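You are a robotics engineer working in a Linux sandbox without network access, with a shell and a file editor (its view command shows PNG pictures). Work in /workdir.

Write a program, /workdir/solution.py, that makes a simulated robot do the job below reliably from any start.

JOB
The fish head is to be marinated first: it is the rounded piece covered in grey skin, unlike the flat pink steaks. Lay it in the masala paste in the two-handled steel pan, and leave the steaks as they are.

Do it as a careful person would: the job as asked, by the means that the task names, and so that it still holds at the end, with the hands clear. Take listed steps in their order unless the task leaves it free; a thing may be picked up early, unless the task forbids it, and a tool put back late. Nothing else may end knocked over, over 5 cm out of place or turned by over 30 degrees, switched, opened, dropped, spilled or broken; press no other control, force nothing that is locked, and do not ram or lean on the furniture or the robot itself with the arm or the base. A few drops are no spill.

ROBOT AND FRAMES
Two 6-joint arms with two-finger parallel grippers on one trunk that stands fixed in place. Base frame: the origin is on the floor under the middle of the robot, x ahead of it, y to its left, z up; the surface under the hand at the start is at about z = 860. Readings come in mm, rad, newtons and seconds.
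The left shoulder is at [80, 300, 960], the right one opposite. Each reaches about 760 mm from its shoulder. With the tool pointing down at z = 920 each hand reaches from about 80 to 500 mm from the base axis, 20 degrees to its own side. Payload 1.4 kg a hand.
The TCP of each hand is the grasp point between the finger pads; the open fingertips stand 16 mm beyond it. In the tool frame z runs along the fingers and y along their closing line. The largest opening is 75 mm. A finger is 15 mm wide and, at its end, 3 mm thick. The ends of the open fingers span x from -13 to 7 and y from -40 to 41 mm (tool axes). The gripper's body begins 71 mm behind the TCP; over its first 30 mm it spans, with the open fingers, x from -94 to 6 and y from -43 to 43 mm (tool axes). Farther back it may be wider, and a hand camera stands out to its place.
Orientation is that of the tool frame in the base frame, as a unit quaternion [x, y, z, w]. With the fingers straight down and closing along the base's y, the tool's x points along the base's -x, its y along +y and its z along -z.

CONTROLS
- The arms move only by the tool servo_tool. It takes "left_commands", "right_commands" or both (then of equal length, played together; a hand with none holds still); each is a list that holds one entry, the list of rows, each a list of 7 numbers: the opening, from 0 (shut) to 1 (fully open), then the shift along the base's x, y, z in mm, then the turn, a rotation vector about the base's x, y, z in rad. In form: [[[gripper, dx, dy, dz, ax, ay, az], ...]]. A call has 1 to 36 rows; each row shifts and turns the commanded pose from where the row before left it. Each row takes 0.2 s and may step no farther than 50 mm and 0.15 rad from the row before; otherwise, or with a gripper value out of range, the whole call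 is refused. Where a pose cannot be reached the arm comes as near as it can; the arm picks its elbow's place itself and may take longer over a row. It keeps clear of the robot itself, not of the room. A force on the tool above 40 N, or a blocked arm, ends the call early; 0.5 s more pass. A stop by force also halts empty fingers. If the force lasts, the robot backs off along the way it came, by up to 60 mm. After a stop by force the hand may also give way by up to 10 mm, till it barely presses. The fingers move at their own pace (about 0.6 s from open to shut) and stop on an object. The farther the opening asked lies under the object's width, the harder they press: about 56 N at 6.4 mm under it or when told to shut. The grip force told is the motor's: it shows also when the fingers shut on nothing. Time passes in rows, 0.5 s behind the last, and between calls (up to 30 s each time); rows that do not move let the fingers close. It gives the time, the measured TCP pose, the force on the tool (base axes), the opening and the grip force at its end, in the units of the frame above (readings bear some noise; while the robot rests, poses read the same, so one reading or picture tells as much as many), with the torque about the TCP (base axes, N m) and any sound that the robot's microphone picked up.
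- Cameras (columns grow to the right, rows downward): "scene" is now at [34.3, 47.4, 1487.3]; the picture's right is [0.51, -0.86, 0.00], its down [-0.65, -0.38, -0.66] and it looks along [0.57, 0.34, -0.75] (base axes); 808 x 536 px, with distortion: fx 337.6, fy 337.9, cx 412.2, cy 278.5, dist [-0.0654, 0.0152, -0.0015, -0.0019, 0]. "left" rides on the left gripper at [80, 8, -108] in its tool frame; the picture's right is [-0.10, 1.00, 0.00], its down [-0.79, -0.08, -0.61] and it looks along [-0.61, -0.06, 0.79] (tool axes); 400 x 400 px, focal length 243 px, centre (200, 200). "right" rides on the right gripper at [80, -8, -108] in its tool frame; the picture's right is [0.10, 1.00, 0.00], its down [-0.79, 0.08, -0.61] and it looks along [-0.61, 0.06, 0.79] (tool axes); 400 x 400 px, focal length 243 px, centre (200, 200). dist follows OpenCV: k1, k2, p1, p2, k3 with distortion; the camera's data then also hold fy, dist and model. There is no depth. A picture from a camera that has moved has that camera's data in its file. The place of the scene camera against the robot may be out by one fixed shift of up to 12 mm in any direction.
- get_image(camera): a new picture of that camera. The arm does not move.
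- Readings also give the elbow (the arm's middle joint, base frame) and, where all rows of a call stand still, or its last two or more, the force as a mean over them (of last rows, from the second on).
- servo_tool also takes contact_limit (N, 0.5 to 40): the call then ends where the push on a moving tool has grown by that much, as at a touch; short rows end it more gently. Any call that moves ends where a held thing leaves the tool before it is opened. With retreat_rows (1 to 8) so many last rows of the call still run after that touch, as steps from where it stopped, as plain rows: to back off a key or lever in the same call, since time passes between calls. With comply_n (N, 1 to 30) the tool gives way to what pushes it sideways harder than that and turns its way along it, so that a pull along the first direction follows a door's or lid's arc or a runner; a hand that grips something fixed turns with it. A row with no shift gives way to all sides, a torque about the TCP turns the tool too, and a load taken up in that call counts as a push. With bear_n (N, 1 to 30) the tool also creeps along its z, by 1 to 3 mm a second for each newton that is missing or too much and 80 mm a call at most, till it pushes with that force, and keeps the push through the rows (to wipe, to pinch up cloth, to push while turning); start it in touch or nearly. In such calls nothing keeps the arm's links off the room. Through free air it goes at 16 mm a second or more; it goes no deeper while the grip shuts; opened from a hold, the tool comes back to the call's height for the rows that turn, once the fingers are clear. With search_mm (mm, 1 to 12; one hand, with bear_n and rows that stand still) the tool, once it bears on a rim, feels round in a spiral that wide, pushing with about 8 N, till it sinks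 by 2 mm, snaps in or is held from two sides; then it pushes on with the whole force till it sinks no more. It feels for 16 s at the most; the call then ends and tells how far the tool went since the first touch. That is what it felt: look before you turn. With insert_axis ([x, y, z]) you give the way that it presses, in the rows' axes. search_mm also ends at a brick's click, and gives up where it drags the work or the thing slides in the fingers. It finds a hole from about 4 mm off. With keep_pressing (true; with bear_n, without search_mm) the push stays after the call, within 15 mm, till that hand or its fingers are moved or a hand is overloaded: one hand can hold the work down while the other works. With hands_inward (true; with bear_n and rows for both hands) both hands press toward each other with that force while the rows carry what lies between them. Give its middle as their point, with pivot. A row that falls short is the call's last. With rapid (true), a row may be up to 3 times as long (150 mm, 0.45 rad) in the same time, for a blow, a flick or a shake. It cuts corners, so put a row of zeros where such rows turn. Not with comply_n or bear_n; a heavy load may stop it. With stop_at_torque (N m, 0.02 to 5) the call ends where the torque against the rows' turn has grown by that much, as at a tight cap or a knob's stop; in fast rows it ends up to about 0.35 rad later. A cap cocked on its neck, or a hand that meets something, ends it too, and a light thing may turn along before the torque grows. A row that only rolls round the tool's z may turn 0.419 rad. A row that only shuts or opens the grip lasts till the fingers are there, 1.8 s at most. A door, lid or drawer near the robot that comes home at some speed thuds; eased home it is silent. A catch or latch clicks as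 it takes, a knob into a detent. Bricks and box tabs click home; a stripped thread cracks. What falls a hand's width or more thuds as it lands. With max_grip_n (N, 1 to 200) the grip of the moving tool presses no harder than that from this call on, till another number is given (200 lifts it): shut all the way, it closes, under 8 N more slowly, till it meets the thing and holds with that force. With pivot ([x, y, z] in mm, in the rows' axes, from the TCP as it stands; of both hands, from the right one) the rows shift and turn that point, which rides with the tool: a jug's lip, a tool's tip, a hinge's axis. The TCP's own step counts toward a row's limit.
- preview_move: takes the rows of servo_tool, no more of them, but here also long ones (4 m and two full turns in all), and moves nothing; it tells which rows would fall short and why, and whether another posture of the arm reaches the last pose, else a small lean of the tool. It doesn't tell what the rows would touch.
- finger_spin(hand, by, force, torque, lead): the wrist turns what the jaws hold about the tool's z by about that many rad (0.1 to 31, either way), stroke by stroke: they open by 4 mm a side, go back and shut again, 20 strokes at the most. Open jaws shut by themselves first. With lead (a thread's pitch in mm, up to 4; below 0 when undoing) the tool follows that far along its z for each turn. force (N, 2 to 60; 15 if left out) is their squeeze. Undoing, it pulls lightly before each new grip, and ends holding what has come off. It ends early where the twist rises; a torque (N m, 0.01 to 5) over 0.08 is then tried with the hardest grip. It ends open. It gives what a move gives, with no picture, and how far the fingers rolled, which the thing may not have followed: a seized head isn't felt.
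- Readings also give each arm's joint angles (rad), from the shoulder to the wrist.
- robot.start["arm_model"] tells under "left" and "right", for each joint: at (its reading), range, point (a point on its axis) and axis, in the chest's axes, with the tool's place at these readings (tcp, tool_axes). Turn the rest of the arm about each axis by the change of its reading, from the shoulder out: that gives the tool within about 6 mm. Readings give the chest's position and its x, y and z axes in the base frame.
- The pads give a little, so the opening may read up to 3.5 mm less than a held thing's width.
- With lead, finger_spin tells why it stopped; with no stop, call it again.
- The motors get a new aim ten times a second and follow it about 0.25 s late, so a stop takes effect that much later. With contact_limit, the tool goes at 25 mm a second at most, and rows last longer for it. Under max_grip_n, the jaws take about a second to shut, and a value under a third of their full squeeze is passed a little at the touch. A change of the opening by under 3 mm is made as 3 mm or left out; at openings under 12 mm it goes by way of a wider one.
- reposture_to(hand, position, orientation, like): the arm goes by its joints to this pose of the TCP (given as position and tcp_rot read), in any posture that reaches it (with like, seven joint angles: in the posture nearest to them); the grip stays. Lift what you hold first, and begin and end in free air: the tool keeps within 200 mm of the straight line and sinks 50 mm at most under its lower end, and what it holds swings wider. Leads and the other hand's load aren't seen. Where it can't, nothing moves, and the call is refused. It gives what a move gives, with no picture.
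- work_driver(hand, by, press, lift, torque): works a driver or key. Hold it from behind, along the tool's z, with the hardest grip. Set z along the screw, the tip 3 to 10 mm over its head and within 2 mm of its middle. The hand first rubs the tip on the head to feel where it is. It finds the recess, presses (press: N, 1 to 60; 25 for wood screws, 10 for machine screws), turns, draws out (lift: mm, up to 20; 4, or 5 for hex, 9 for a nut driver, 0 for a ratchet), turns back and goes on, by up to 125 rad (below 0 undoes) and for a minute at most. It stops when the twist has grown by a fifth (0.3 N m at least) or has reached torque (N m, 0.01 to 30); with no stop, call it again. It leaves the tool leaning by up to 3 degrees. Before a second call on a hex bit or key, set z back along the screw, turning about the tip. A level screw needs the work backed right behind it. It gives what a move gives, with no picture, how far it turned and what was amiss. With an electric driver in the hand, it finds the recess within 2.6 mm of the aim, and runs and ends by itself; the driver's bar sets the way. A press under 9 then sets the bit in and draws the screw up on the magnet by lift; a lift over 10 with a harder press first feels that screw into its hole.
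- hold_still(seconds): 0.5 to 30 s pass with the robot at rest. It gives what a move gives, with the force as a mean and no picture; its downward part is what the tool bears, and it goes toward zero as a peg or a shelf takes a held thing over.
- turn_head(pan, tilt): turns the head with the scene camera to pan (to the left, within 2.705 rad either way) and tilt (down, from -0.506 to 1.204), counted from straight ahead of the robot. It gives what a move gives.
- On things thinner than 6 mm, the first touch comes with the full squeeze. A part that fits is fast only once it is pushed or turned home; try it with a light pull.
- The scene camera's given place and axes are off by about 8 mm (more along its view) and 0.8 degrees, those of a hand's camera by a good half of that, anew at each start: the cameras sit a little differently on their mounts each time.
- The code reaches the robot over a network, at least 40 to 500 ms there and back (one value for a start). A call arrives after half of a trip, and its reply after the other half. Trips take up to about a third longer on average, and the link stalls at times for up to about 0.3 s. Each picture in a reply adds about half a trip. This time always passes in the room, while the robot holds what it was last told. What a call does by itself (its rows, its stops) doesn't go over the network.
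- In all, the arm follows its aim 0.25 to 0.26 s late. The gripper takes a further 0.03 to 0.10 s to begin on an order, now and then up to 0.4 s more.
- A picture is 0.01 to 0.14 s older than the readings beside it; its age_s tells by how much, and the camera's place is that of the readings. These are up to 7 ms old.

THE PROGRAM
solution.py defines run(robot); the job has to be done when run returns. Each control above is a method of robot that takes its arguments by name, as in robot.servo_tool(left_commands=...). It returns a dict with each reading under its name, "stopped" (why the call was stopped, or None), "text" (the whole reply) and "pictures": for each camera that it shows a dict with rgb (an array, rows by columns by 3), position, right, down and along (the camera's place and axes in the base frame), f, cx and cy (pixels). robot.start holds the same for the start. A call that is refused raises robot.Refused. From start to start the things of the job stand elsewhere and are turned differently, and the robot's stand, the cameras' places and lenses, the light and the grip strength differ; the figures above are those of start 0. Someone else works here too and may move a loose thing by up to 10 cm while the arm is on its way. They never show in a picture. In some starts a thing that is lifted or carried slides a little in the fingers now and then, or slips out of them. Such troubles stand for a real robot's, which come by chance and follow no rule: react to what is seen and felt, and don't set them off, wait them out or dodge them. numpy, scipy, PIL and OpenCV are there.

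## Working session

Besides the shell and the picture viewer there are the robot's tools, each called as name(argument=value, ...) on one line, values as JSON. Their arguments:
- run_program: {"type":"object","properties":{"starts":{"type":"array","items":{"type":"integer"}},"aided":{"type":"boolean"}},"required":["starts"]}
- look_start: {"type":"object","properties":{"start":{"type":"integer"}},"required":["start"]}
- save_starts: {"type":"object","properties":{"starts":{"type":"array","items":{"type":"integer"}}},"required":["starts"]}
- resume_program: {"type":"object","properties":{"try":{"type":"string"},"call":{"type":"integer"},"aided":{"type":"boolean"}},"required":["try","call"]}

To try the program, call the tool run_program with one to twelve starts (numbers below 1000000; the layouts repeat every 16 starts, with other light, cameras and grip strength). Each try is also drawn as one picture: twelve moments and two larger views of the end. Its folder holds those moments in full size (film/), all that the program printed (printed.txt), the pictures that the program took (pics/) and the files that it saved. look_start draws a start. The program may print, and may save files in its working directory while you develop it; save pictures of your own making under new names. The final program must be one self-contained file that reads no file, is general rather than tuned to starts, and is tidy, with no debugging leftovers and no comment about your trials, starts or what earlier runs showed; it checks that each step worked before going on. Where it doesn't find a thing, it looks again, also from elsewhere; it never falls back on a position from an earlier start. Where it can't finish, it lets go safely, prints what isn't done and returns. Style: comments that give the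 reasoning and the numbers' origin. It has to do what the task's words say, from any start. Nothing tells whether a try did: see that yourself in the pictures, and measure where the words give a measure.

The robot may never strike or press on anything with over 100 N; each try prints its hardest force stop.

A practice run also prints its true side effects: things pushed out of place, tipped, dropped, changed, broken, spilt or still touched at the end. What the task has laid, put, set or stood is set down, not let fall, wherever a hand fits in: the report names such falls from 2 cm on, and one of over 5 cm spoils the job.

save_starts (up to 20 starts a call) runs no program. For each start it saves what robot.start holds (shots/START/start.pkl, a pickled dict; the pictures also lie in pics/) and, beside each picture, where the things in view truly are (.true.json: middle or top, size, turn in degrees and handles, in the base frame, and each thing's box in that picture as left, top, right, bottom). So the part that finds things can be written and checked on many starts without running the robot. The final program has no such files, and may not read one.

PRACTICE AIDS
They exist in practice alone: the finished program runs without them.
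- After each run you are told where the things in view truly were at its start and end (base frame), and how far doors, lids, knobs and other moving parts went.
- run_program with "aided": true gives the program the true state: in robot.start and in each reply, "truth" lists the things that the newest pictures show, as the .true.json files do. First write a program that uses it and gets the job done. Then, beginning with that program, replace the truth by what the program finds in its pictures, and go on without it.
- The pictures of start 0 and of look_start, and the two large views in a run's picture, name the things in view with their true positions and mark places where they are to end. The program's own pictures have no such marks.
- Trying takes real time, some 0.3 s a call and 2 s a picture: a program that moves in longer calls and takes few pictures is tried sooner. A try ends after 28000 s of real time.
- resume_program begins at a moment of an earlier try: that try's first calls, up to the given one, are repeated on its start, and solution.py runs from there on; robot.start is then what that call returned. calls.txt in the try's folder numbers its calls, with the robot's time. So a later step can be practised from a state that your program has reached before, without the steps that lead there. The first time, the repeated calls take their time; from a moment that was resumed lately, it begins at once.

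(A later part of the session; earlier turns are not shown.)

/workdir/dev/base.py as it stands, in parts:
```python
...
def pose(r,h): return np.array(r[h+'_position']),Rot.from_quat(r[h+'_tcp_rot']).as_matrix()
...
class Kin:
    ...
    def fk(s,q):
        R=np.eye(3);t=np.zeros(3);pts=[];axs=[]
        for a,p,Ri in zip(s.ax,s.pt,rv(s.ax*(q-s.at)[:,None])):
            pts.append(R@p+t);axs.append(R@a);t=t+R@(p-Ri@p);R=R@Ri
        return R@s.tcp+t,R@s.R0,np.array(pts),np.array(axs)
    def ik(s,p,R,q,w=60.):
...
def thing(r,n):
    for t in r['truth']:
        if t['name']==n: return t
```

View /workdir/view/m.png

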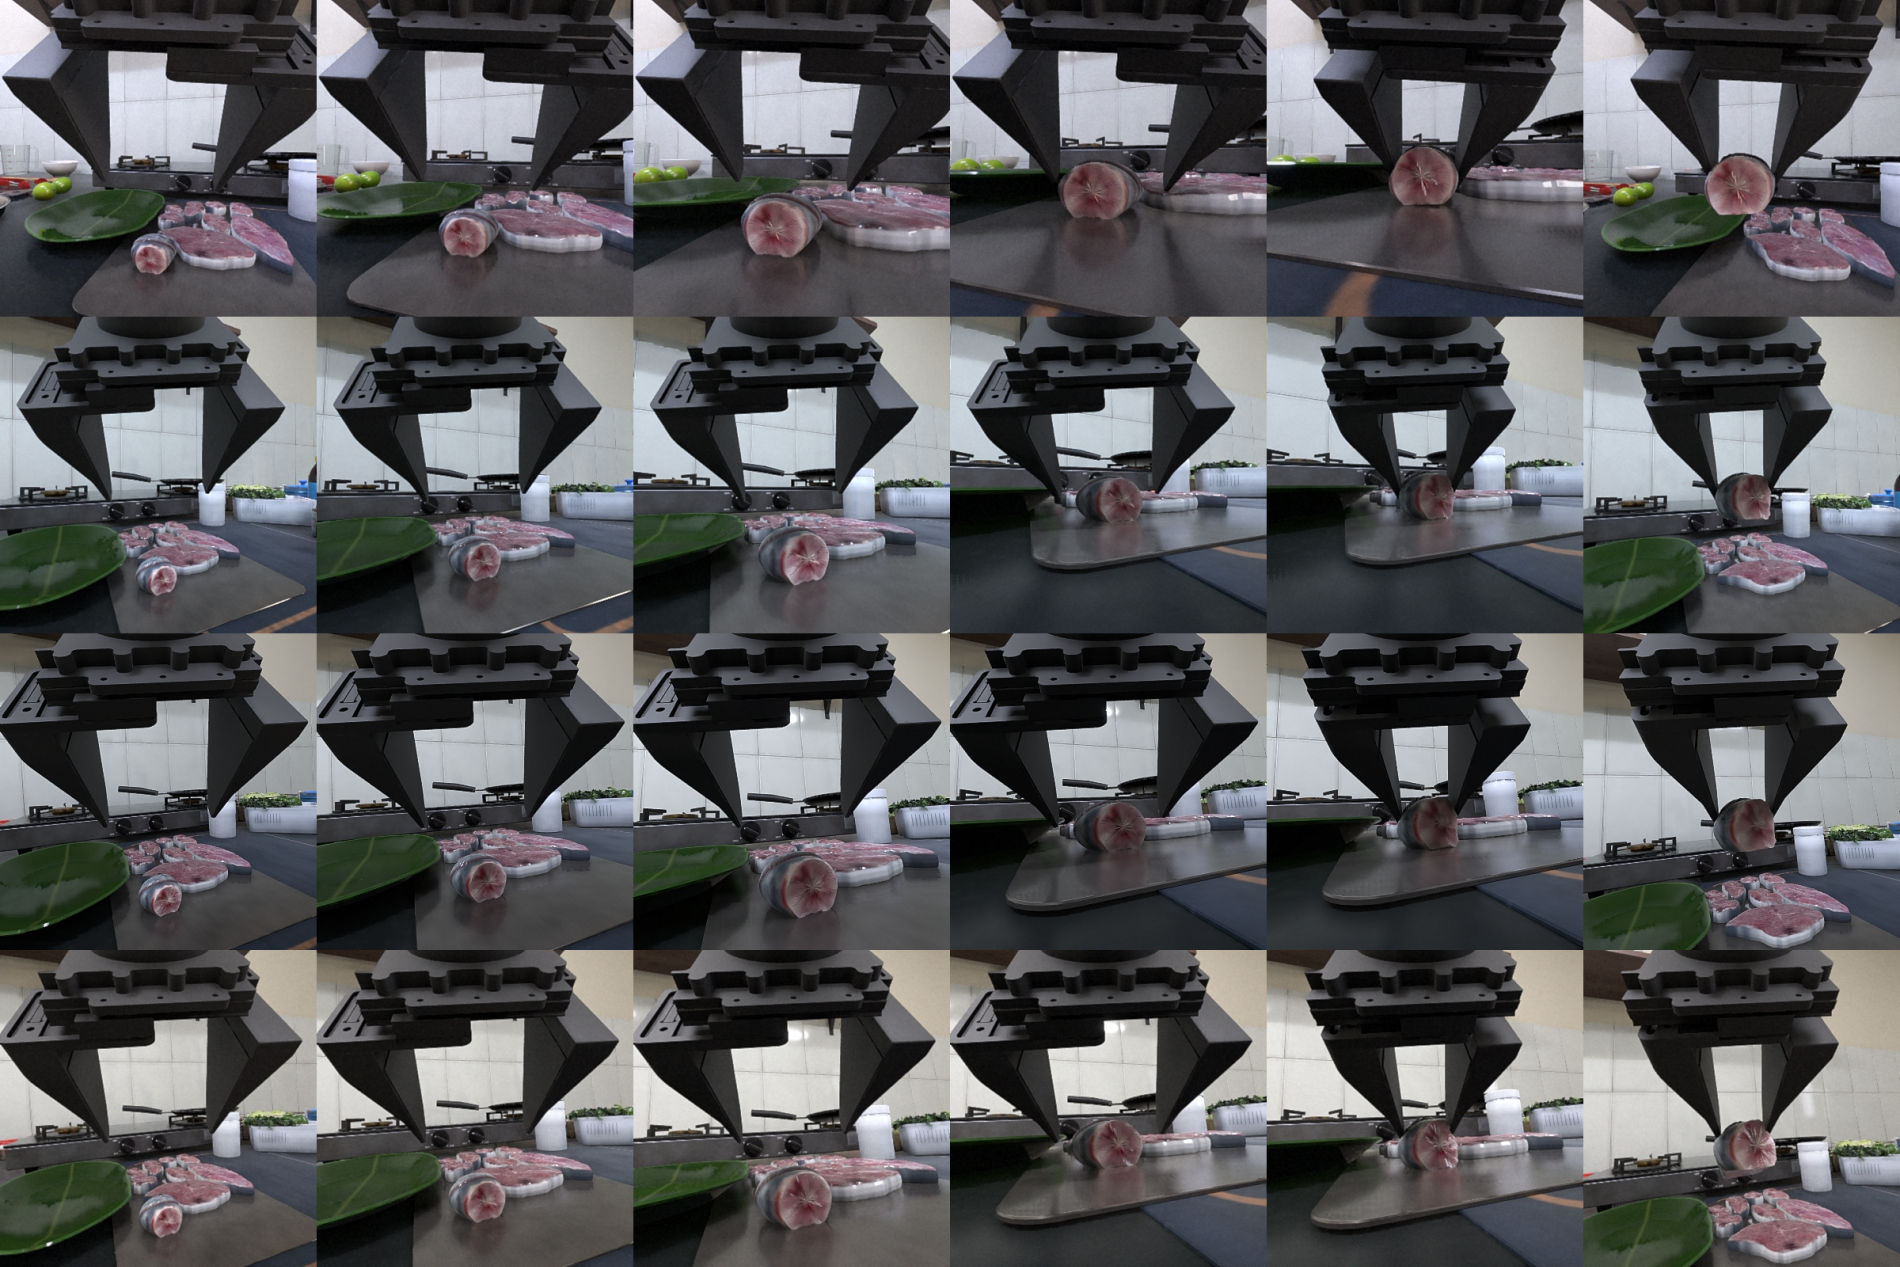

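```bash
cd /workdir; cat > dev/cal.py <<'E'
import pickle,numpy as np,os
os.chdir('/tmp'); exec(open('/workdir/dev/base.py').read()); os.chdir('/workdir')
from scipy.optimize import least_squares
np.set_printoptions(suppress=True,linewidth=160,precision=2)
D=[]
for d in ['006_start21']+[f'007_start{s}' for s in (17,18,20,29,33,39)]:
    L=pickle.load(open(f'runs/{d}/log.pkl','rb')); h='right' if d[-2:] in('17','33') else 'left'
    k=Kin(L[0],h); X=[]
    for r in L:
        if r.get('tag') in('cal','h') and thing(r,'fish head'):
            q=np.array(r['last'][h+'_joint angles'])[J]; p,R=pose(r['last'],h); q=k.ik(p,R,q)
            fp,fR,pts,axs=k.fk(q); com=fp+fR@[-35,0,-110]
            tau=np.cross(com-pts,[0,0,-1]); tau=(tau*axs).sum(1)/1000
            X.append((p,R,np.array(thing(r,'fish head')['centre']),pts,axs,tau,q))
    D.append((d,X))
def pred(X,dq,c,b,hh):
    o=[]
    for p,R,H,pts,axs,tau,q in X:
        d=dq+c*tau+b*np.tanh(tau/.005); x=p+R@hh
        o.append(x+(np.cross(axs,x-pts)*np.radians(d)[:,None]).sum(0)-H)
    return np.array(o)
def res(v,useb=1):
    c=np.r_[0,v[:5]]; b=np.r_[0,0,0,v[5:8]]*useb; o=[]
    for i,(d,X) in enumerate(D):
        w=v[8+9*i:17+9*i]; o+=[pred(X,w[:6],c,b,w[6:]).ravel(),w[:6]/.7]
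    return np.concatenate(o+[v[:8]*.01])
for ub in (0,1):
  r=least_squares(res,np.zeros(8+9*len(D)),args=(ub,),loss='soft_l1'); v=r.x
  print('c deg/m',v[:5],'b',v[5:8])
  for i,(d,X) in enumerate(D):
    w=v[8+9*i:17+9*i]; e=pred(X,w[:6],np.r_[0,v[:5]],np.r_[0,0,0,v[5:8]]*ub,w[6:]); print(d,len(X),w[:6],w[6:].round(0),'rms',e.std(0))
print(np.array([x[5] for x in D[0][1]]).mean(0))
E
python3 dev/cal.py
```

```text
c deg/m [   0.53    0.88    5.33   10.04 -180.25] b [ 0. -0. -0.]
006_start21 25 [-0.04  0.02 -0.18  0.41 -0.83 -0.01] [0. 2. 5.] rms [0.8  1.81 1.01]
007_start17 25 [-0.29 -0.26 -0.01  0.27  0.17 -0.01] [ 5.  3. 14.] rms [0.74 1.61 0.79]
007_start18 25 [-0.23 -0.62 -0.05 -0.58  0.19  0.  ] [ 0. -3. 17.] rms [1.04 1.86 1.78]
007_start20 25 [-0.2  -0.61  0.13 -0.45 -0.44 -0.  ] [ 3. -1. 21.] rms [0.59 1.25 0.98]
007_start29 25 [ 0.31 -0.75  0.52 -0.97  1.08 -0.  ] [ 8. -1. 23.] rms [0.58 1.48 1.17]
007_start33 25 [-0.29 -0.12 -0.1   0.2   0.09  0.  ] [11.  5. 14.] rms [0.92 1.69 0.76]
007_start39 25 [-0.75  0.19 -0.26  0.35 -1.73 -0.01] [-4.  0. 11.] rms [0.68 2.11 1.27]
c deg/m [  0.52   1.     4.49  19.08 -27.71] b [ 0.02 -0.1  -1.45]
006_start21 25 [-0.05  0.04 -0.2   0.48 -0.84 -0.  ] [0. 2. 5.] rms [0.79 1.78 1.02]
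007_start17 25 [-0.28 -0.25 -0.02  0.34  0.19 -0.  ] [ 5.  3. 14.] rms [0.74 1.64 0.81]
007_start18 25 [-0.24 -0.6  -0.06 -0.52  0.16 -0.  ] [-0. -3. 17.] rms [1.05 1.89 1.77]
007_start20 25 [-0.21 -0.6   0.12 -0.38 -0.47 -0.  ] [ 3. -1. 21.] rms [0.59 1.25 0.96]
007_start29 25 [ 0.29 -0.74  0.51 -0.89  1.05 -0.  ] [ 8. -1. 23.] rms [0.58 1.47 1.16]
007_start33 25 [-0.28 -0.11 -0.11  0.27  0.1   0.01] [11.  4. 14.] rms [0.93 1.72 0.78]
007_start39 25 [-0.77  0.21 -0.27  0.4  -1.78 -0.01] [-5.  0. 11.] rms [0.69 2.08 1.28]
[ 0.    0.42  0.33  0.09  0.   -0.  ]
```

save_starts(starts=[100,101,102,103,104,105,106,107,108,109,110,111,112,113,114,115,116,117,118,119])

```text
shots/100: start.pkl, pics/000_scene.true.json, pics/000_right.true.json, pics/000_left.true.json
shots/101: start.pkl, pics/000_scene.true.json, pics/000_right.true.json, pics/000_left.true.json
shots/102: start.pkl, pics/000_scene.true.json, pics/000_right.true.json, pics/000_left.true.json
shots/103: start.pkl, pics/000_scene.true.json, pics/000_right.true.json, pics/000_left.true.json
shots/104: start.pkl, pics/000_scene.true.json, pics/000_right.true.json, pics/000_left.true.json
shots/105: start.pkl, pics/000_scene.true.json, pics/000_right.true.json, pics/000_left.true.json
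shots/106: start.pkl, pics/000_scene.true.json, pics/000_right.true.json, pics/000_left.true.json
shots/107: start.pkl, pics/000_scene.true.json, pics/000_right.true.json, pics/000_left.true.json
shots/108: start.pkl, pics/000_scene.true.json, pics/000_right.true.json, pics/000_left.true.json
shots/109: start.pkl, pics/000_scene.true.json, pics/000_right.true.json, pics/000_left.true.json
shots/110: start.pkl, pics/000_scene.true.json, pics/000_right.true.json, pics/000_left.true.json
shots/111: start.pkl, pics/000_scene.true.json, pics/000_right.true.json, pics/000_left.true.json
shots/112: start.pkl, pics/000_scene.true.json, pics/000_right.true.json, pics/000_left.true.json
shots/113: start.pkl, pics/000_scene.true.json, pics/000_right.true.json, pics/000_left.true.json
shots/114: start.pkl, pics/000_scene.true.json, pics/000_right.true.json, pics/000_left.true.json
shots/115: start.pkl, pics/000_scene.true.json, pics/000_right.true.json, pics/000_left.true.json
shots/116: start.pkl, pics/000_scene.true.json, pics/000_right.true.json, pics/000_left.true.json
shots/117: start.pkl, pics/000_scene.true.json, pics/000_right.true.json, pics/000_left.true.json
shots/118: start.pkl, pics/000_scene.true.json, pics/000_right.true.json, pics/000_left.true.json
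shots/119: start.pkl, pics/000_scene.true.json, pics/000_right.true.json, pics/000_left.true.json
```

save_starts(starts=[120,121,122,123,124,125,126,127,128,129,130,131,132,133,134,135,136,137,138,139])

```text
shots/120: start.pkl, pics/000_scene.true.json, pics/000_right.true.json, pics/000_left.true.json
shots/121: start.pkl, pics/000_scene.true.json, pics/000_right.true.json, pics/000_left.true.json
shots/122: start.pkl, pics/000_scene.true.json, pics/000_right.true.json, pics/000_left.true.json
shots/123: start.pkl, pics/000_scene.true.json, pics/000_right.true.json, pics/000_left.true.json
shots/124: start.pkl, pics/000_scene.true.json, pics/000_right.true.json, pics/000_left.true.json
shots/125: start.pkl, pics/000_scene.true.json, pics/000_right.true.json, pics/000_left.true.json
shots/126: start.pkl, pics/000_scene.true.json, pics/000_right.true.json, pics/000_left.true.json
shots/127: start.pkl, pics/000_scene.true.json, pics/000_right.true.json, pics/000_left.true.json
shots/128: start.pkl, pics/000_scene.true.json, pics/000_right.true.json, pics/000_left.true.json
shots/129: start.pkl, pics/000_scene.true.json, pics/000_right.true.json, pics/000_left.true.json
shots/130: start.pkl, pics/000_scene.true.json, pics/000_right.true.json, pics/000_left.true.json
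shots/131: start.pkl, pics/000_scene.true.json, pics/000_right.true.json, pics/000_left.true.json
shots/132: start.pkl, pics/000_scene.true.json, pics/000_right.true.json, pics/000_left.true.json
shots/133: start.pkl, pics/000_scene.true.json, pics/000_right.true.json, pics/000_left.true.json
shots/134: start.pkl, pics/000_scene.true.json, pics/000_right.true.json, pics/000_left.true.json
shots/135: start.pkl, pics/000_scene.true.json, pics/000_right.true.json, pics/000_left.true.json
shots/136: start.pkl, pics/000_scene.true.json, pics/000_right.true.json, pics/000_left.true.json
shots/137: start.pkl, pics/000_scene.true.json, pics/000_right.true.json, pics/000_left.true.json
shots/138: start.pkl, pics/000_scene.true.json, pics/000_right.true.json, pics/000_left.true.json
shots/139: start.pkl, pics/000_scene.true.json, pics/000_right.true.json, pics/000_left.true.json
```

```bash
cd /workdir; cat > dev/data.py <<'E'
import pickle,json,glob,numpy as np,cv2
def shots():
    for i in sorted(int(p.split('/')[-1]) for p in glob.glob('/workdir/shots/*')):
        s=pickle.load(open(f'/workdir/shots/{i}/start.pkl','rb'))
        T={t['name']:t for t in json.load(open(f'/workdir/shots/{i}/pics/000_scene.true.json'))['things']}
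        yield i,s,T
def proj(p,X):
    d=np.asarray(X,float)-p['position']; z=d@p['along']; x=d@p['right']/z; y=d@p['down']/z
    if 'dist' in p:
        k1,k2,p1,p2,k3=p['dist']; r=x*x+y*y; g=1+r*(k1+r*(k2+r*k3)); x,y=x*g+2*p1*x*y+p2*(r+2*x*x),y*g+p1*(r+2*y*y)+2*p2*x*y
    return np.stack([p['cx']+p['f']*x,p['cy']+p.get('fy',p['f'])*y],-1)
E
cat > dev/c.py <<'E'
from data import *
np.set_printoptions(suppress=True,linewidth=160,precision=2)
rows=[];E=[];ims=[]
for i,s,T in shots():
    p=s['pictures']['scene']; im=cv2.GaussianBlur(p['rgb'].astype(np.float32),(0,0),.8); H=np.array(T['fish head']['centre']); b=T['fish head']['box']
    c=np.array([(b[0]+b[2])/2,(b[1]+b[3])/2]); e=c-proj(p,H)
    J=np.stack([proj(p,H+d)-proj(p,H) for d in np.eye(3)[:2]],1); E.append(np.linalg.solve(J,e))
    def col(X,r=1):
        u,v=(proj(p,X)+e).round().astype(int); return im[max(v-r,0):v+r+1,u-r:u+r+1].reshape(-1,3).mean(0)
    K=np.array(T['kadai']['top']); L=im.mean(2); wh=im[(L>np.percentile(L,85))&(im.max(2)<250)].mean(0)
    cs=[wh,col(H+[5,8,15],2),col(H+[41,-58,3],3),col(H+[-45,-70,-14],3),col(H+[0,-230,-16],3),col(H+[-120,100,-17],2),col(H+[100,150,-5],3),col(K+[10,0,0],3)]
    cs=np.array(cs); n=cs/wh*wh.mean()
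    rows.append(np.stack([cs.mean(1),np.log(cs[:,0]/cs[:,1]),np.log(cs[:,2]/cs[:,1]),np.log(n[:,0]/n[:,1]),np.log(n[:,2]/n[:,1]),cs.mean(1)/cs[3].mean()],1))
rows=np.array(rows)
for k,n in enumerate('white skin steak board mat counter platter paste'.split()):
    print(n.ljust(8),*[np.percentile(rows[:,k,j],[2,50,98]) for j in range(6)])
print('scene err',np.mean(E,0),np.std(E,0),np.abs(E).max(0))
# pan rim
o=[]
for i,s,T in list(shots())[:8]:
    p=s['pictures']['scene']; K=np.array(T['kadai']['top']); b=T['kadai pan']['box']
    g=np.arange(170,-170,-1.); X,Y=np.meshgrid(g,g,indexing='ij'); uv=proj(p,np.stack([K[0]+X,K[1]+Y,X*0+935],-1)).astype(np.float32)
    im=cv2.remap(p['rgb'],uv,None,cv2.INTER_CUBIC)[...,::-1].copy(); cv2.circle(im,(170,170),103,(0,255,0),1); o.append(im)
cv2.imwrite('../view/m.png',np.vstack([np.hstack(o[:4]),np.hstack(o[4:])]))
E
cd dev; python3 c.py
```

```text
white    [168.11 195.5  224.26] [-0.07  0.01  0.06] [-0.07 -0.    0.08] [0. 0. 0.] [0. 0. 0.] [2.26 2.82 3.25]
skin     [115.11 137.69 162.6 ] [-0.15 -0.04  0.01] [0.03 0.1  0.19] [-0.08 -0.05 -0.02] [0.08 0.1  0.13] [1.82 1.97 2.17]
steak    [ 93.2  111.41 131.45] [0.22 0.33 0.38] [0.01 0.1  0.19] [0.28 0.32 0.35] [0.07 0.1  0.13] [1.5  1.59 1.67]
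board    [57.22 69.74 84.31] [-0.05  0.06  0.12] [-0.09 -0.02  0.08] [0.02 0.05 0.07] [-0.04 -0.01  0.01] [1. 1. 1.]
mat      [46.31 57.8  68.04] [-0.25 -0.14  0.03] [-0.    0.22  0.33] [-0.18 -0.14  0.01] [0.03 0.23 0.26] [0.77 0.82 0.85]
counter  [28.03 35.32 43.45] [-0.22 -0.1  -0.03] [-0.    0.09  0.2 ] [-0.16 -0.11 -0.07] [0.06 0.09 0.12] [0.46 0.51 0.59]
platter  [41.55 49.35 60.86] [-0.43 -0.29 -0.23] [-0.49 -0.39 -0.26] [-0.36 -0.3  -0.27] [-0.44 -0.38 -0.32] [0.66 0.71 0.75]
paste    [57.15 69.47 83.74] [0.53 0.65 0.73] [-0.66 -0.5  -0.35] [0.6  0.65 0.69] [-0.58 -0.5  -0.41] [0.92 1.   1.07]
scene err [-3.94  1.79] [14.9  10.88] [37.88 29.59]
```

View /workdir/view/m.png

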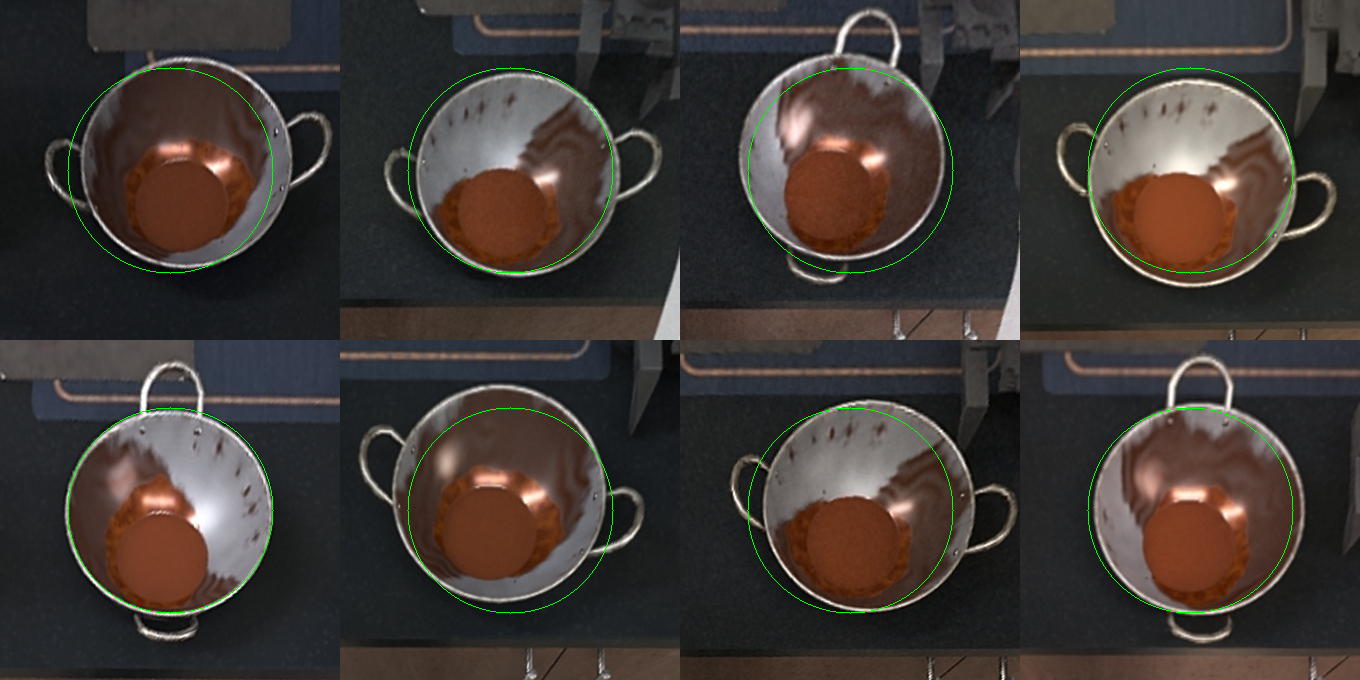

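```bash
cd /workdir; cat >> dev/data.py <<'E'
def hands(tags='abcd',pat=('006','007')):
    for d in sorted(sum([glob.glob(f'/workdir/runs/{p}_*') for p in pat],[])):
        L=pickle.load(open(d+'/log.pkl','rb')); o=[]
        for r in L:
            if r.get('tag') and r['tag'] in list(tags):
                h,p=list(r['pictures'].items())[0]; t=[t for t in r['truth'] if t['name']=='fish head']
                if t: o.append((r['tag'],h,p,np.array(t[0]['centre']),r['last']))
        yield d.split('/')[-1],L,o
def balance(rgb):
    im=rgb.astype(np.float32); L=im.mean(2); ok=im.max(2)<250
    w=im[ok&(L>np.percentile(L[ok],85))].mean(0); return im/w*w.mean()
def patch(p,im,H,half=60,s=1.):
    a=H-p['position']; a=a/np.linalg.norm(a); r=np.cross(a,[0,0,1.]); r/=np.linalg.norm(r); d=np.cross(a,r)
    g=np.arange(-half,half+1e-6,1/s); uv=proj(p,H+g[None,:,None]*r+g[:,None,None]*d).astype(np.float32)
    return cv2.remap(im,uv,None,cv2.INTER_CUBIC)
E
cat > dev/c2.py <<'E'
from data import *
cols=[]
for d,L,o in list(hands('bd'))[::2]:
    col=[]
    for t,h,p,H,last in o:
        im=patch(p,cv2.GaussianBlur(balance(p['rgb']),(0,0),.7),H+[0,0,10],55,1.5)+8
        Lm=im.mean(2); rg=np.log(im[...,0]/im[...,1]); bg=np.log(im[...,2]/im[...,1]); br=np.log(im[...,2]/im[...,0])
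        col.append(np.hstack([im[...,::-1]*1.3]+[np.repeat(x[...,None],3,2) for x in(128+rg*400,128+br*600)]))
    cols.append(np.hstack(col))
cv2.imwrite('../view/m.png',np.clip(np.vstack(cols),0,255).astype(np.uint8))
E
cd dev; python3 c2.py
```

```text
(no output)
```

View /workdir/view/m.png

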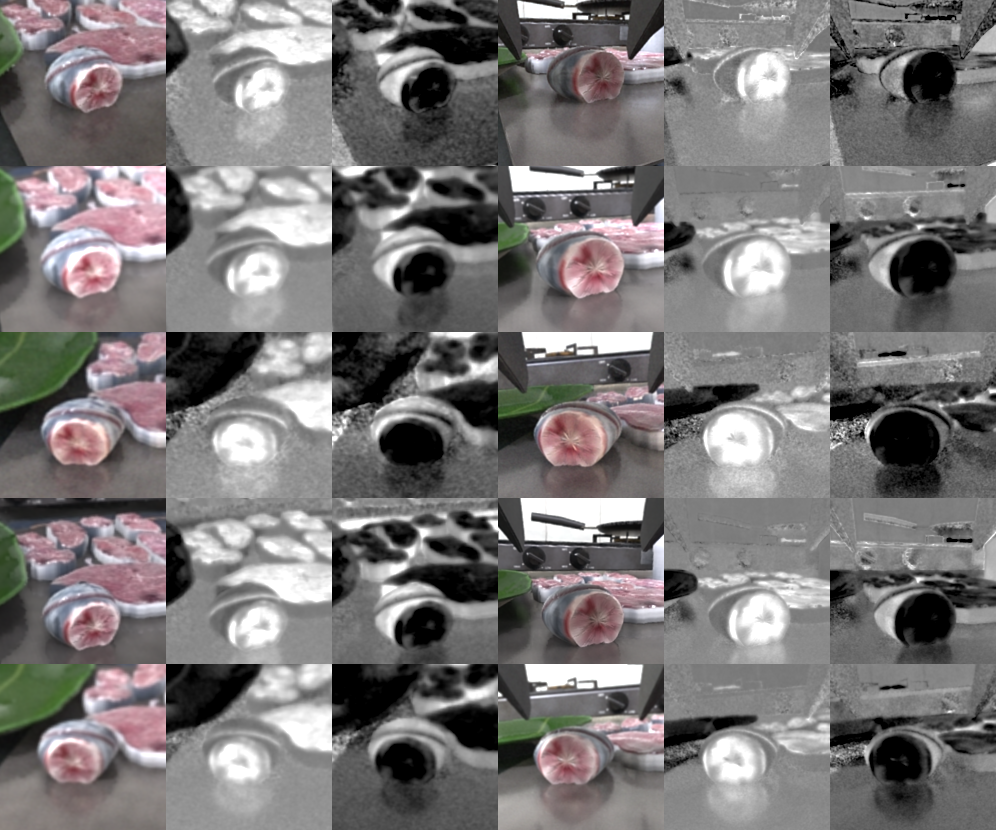

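```bash
cd /workdir; cat > dev/fit0.py <<'E'
from data import *
from scipy.optimize import minimize
from scipy.ndimage import map_coordinates
np.set_printoptions(suppress=True,linewidth=160,precision=1)
# rings: s,t,zc,a,b,skew
R0=np.array([[-22,0,14,18,17,0],[-3,2,15,25,17,.3],[16,5,13,17,14,.3],[34,9,9,3,3,0.]])
ang=np.linspace(0,2*np.pi,24,endpoint=False)
def pts(R):
    t=R[:,3,None]*np.cos(ang); z=np.maximum(R[:,2,None]+R[:,4,None]*np.sin(ang),0)
    return np.stack([R[:,0,None]-R[:,5,None]*t,R[:,1,None]+t,z-14],-1)
class V:
    def __init__(s,p,H,S=1.5,half=55):
        s.H=H; a=H-p['position']; s.d=np.linalg.norm(a); s.a=a=a/s.d; r=np.cross(a,[0,0,1.]); r/=np.linalg.norm(r); s.B=np.array([r,np.cross(a,r),a]); s.S=S; s.half=half
        im=patch(p,balance(p['rgb']),H,half,S); s.im=im; im=np.maximum(cv2.GaussianBlur(im,(0,0),.8*S),0)+12
        l=np.log(im); ch=np.stack([l.mean(2),2*(l[...,2]-l[...,0]),2*(l[...,0]-l[...,1])],-1)
        gy,gx=np.gradient(ch,1/S,axis=(0,1)); s.J=np.stack([(gx*gx).sum(2),(gx*gy).sum(2),(gy*gy).sum(2)])
    def curves(s,R,x):
        c,n=np.cos(x[3]),np.sin(x[3]); P=pts(R)@np.array([[c,n,0],[-n,c,0],[0,0,1]])@s.B.T+[x[0],x[1],x[2]]
        P[...,:2]+=x[2]/s.d*np.array(x[:2]); Q=P[...,:2]*(s.d/(s.d+P[...,2:]))
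        hull=cv2.convexHull(Q.reshape(-1,2).astype(np.float32))[:,0]; o=[hull]
        f=Q[0]; 
        if np.array([c,n,0])@s.a>.2: o.append(f)
        return o
    def score(s,R,x):
        tot=0
        for C,N in zip(s.curves(R,x),(70,40)):
            C=np.vstack([C,C[:1]]); L=np.r_[0,np.cumsum(np.hypot(*np.diff(C,axis=0).T))]; u=np.linspace(0,L[-1],N,endpoint=False)
            P=np.stack([np.interp(u,L,C[:,0]),np.interp(u,L,C[:,1])],1); T=np.roll(P,-1,0)-np.roll(P,1,0); T/=np.linalg.norm(T,axis=1)[:,None]
            c=((P+s.half)*s.S).T[::-1]; j=[map_coordinates(m,c,order=1) for m in s.J]
            e=np.sqrt(np.maximum(j[0]*T[:,1]**2-2*j[1]*T[:,0]*T[:,1]+j[2]*T[:,0]**2,0)); tot+=(e/(e+.15)).sum()
        return tot/110
    def draw(s,R,x):
        im=cv2.resize(np.clip(s.im[...,::-1]*1.2,0,255).astype(np.uint8),None,fx=1.5,fy=1.5)
        for C in s.curves(R,x): cv2.polylines(im,[(((C+s.half)*s.S+.5)*1.5*16-8).astype(np.int32)],True,(0,255,0),1,cv2.LINE_AA,4)
        return im[20:-20,20:-20]
if __name__=='__main__':
    VS=[]
    for d,L,o in hands('abcd'):
        for t,h,p,H,last in o: VS.append((d,t,V(p,H+[0,0,10]),1))
    for d,L,o in hands('acdf',('005',)):
        for t,h,p,H,last in o:
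            if t in 'cd': VS.append((d,t,V(p,H+[0,0,8]),6))
    R=R0.copy(); X=[]
    for d,t,v,w in VS:
        c=[(v.score(R,[a,b,0,0]),a,b) for a in range(-16,17,2) for b in range(-16,17,2)]; _,a,b=max(c); X.append(np.array([a,b,0,0.]))
    for it in range(4):
        for i,(d,t,v,w) in enumerate(VS):
            f=lambda y:-v.score(R,[y[0],y[1],y[2]*5,0])+(y[2]*5/7)**2*.003
            y=minimize(f,X[i][:3]/[1,1,5],method='Nelder-Mead',options=dict(initial_simplex=X[i][:3]/[1,1,5]+np.vstack([np.zeros(3),np.eye(3)]),xatol=.05,fatol=1e-4)).x; X[i]=np.r_[y*[1,1,5],0]
        m=np.mean([x[2] for x in X])
        for x in X: x[2]-=m
        sc=np.array([1,1,1,1,1,.05])
        tr=np.array([[34,9,-5],[-11,27,2],[-24,-8,-9],[12,-23,1.]])
        def g(r):
            Rr=r.reshape(4,6)*sc; P=pts(Rr).reshape(-1,3); dn=tr/np.linalg.norm(tr,axis=1)[:,None]
            pen=(((P@dn.T).max(0)-np.linalg.norm(tr,axis=1))**2).sum()+(P[:,2].max()-18)**2
            return -sum(w*v.score(Rr,x) for (d,t,v,w),x in list(zip(VS,X))[it%2::2]+list(zip(VS,X))[-2:])/35+2e-4*pen+3e-5*(((Rr-R0)/sc)**2).sum()
        R=minimize(g,(R/sc).ravel(),method='Powell',options=dict(maxfev=700,xtol=.1),bounds=[(a-3,a+3) for a in (R/sc).ravel()]).x.reshape(4,6)*sc
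        print(it,g((R/sc).ravel()),m)
    print(repr(R.round(2)))
    for k in range(0,40,4): print(VS[k][0],*[X[k+j][:3] for j in range(4)])
    ims=[v.draw(R,x) for (d,t,v,w),x in zip(VS,X)]; ims=ims[:8]+ims[12:20]+ims[20:28]+ims[-8:]
    cv2.imwrite('../view/m.png',np.vstack([np.hstack(ims[i:i+8]) for i in range(0,32,8)]))
E
cd dev; time python3 fit0.py
```

```text
0 -0.5993718774606273 -2.082256994714185
1 -0.5871318732803706 1.2716407706624695
2 -0.6092888827886236 0.1461737414451935
3 -0.5902941580494442 0.14727847040158856
array([[-22.1,   0.5,  14.2,  18.4,  17.2,   0. ],
       [ -0.9,   1.8,  15.3,  26. ,  17.7,   0.3],
       [ 13.8,   3.4,  15.1,  17.4,  13.5,   0.3],
       [ 34.1,   7.6,   9.9,   2.2,   2.2,  -0.1]])
006_start0 [-1.6 -7.6 -2.9] [ 0.5 -4.9  0.8] [ 1.5 -4.  -1. ] [ 2.1 -5.   8.7]
006_start1 [-2.5  2.3 -3.7] [ 2.3  2.3 -0.1] [0.2 3.8 3.5] [1.3 4.7 2.2]
006_start21 [ -2.1   2.3 -15.7] [  0.1   5.5 -11.2] [-0.   7.7 -1.5] [2.9 9.3 3.2]
006_start4 [ 1.  14.3  2.7] [0.6 9.7 4.5] [0.6 9.7 3.6] [ 1.1 12.3  4. ]
007_start17 [ -1.4   5.5 -16.5] [  2.7   8.3 -12.5] [-1.6 11.1  6.8] [-0.5 11.9 -2.5]
007_start18 [-4.  18.   6.6] [-6.5 14.7  8.9] [-4.8 13.6  8.4] [  9.8 -15.5   8.8]
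007_start20 [-1.5 21.1 -4.6] [-0.4 19.9 -1.2] [ 1.  17.4 -0.9] [-14.4 -10.5  22.4]
007_start29 [ 4.7 17.1  5.7] [ 1.4 14.   2.5] [-0.5 20.7 -0.3] [ 15.6 -15.9   9.6]
007_start33 [-4.3 -1.1 -8.1] [-0.6  0.5 -2.4] [-2.3  2.5  2.7] [-2.1  4.2  2.3]
007_start39 [ 3.8 -4.1 -9.9] [ 3.8 -1.5 -5.5] [ 3.7 -1.2 -7.8] [3.9 1.2 1.4]
real	1m18.512s
user	1m16.262s
sys	0m1.402s
```

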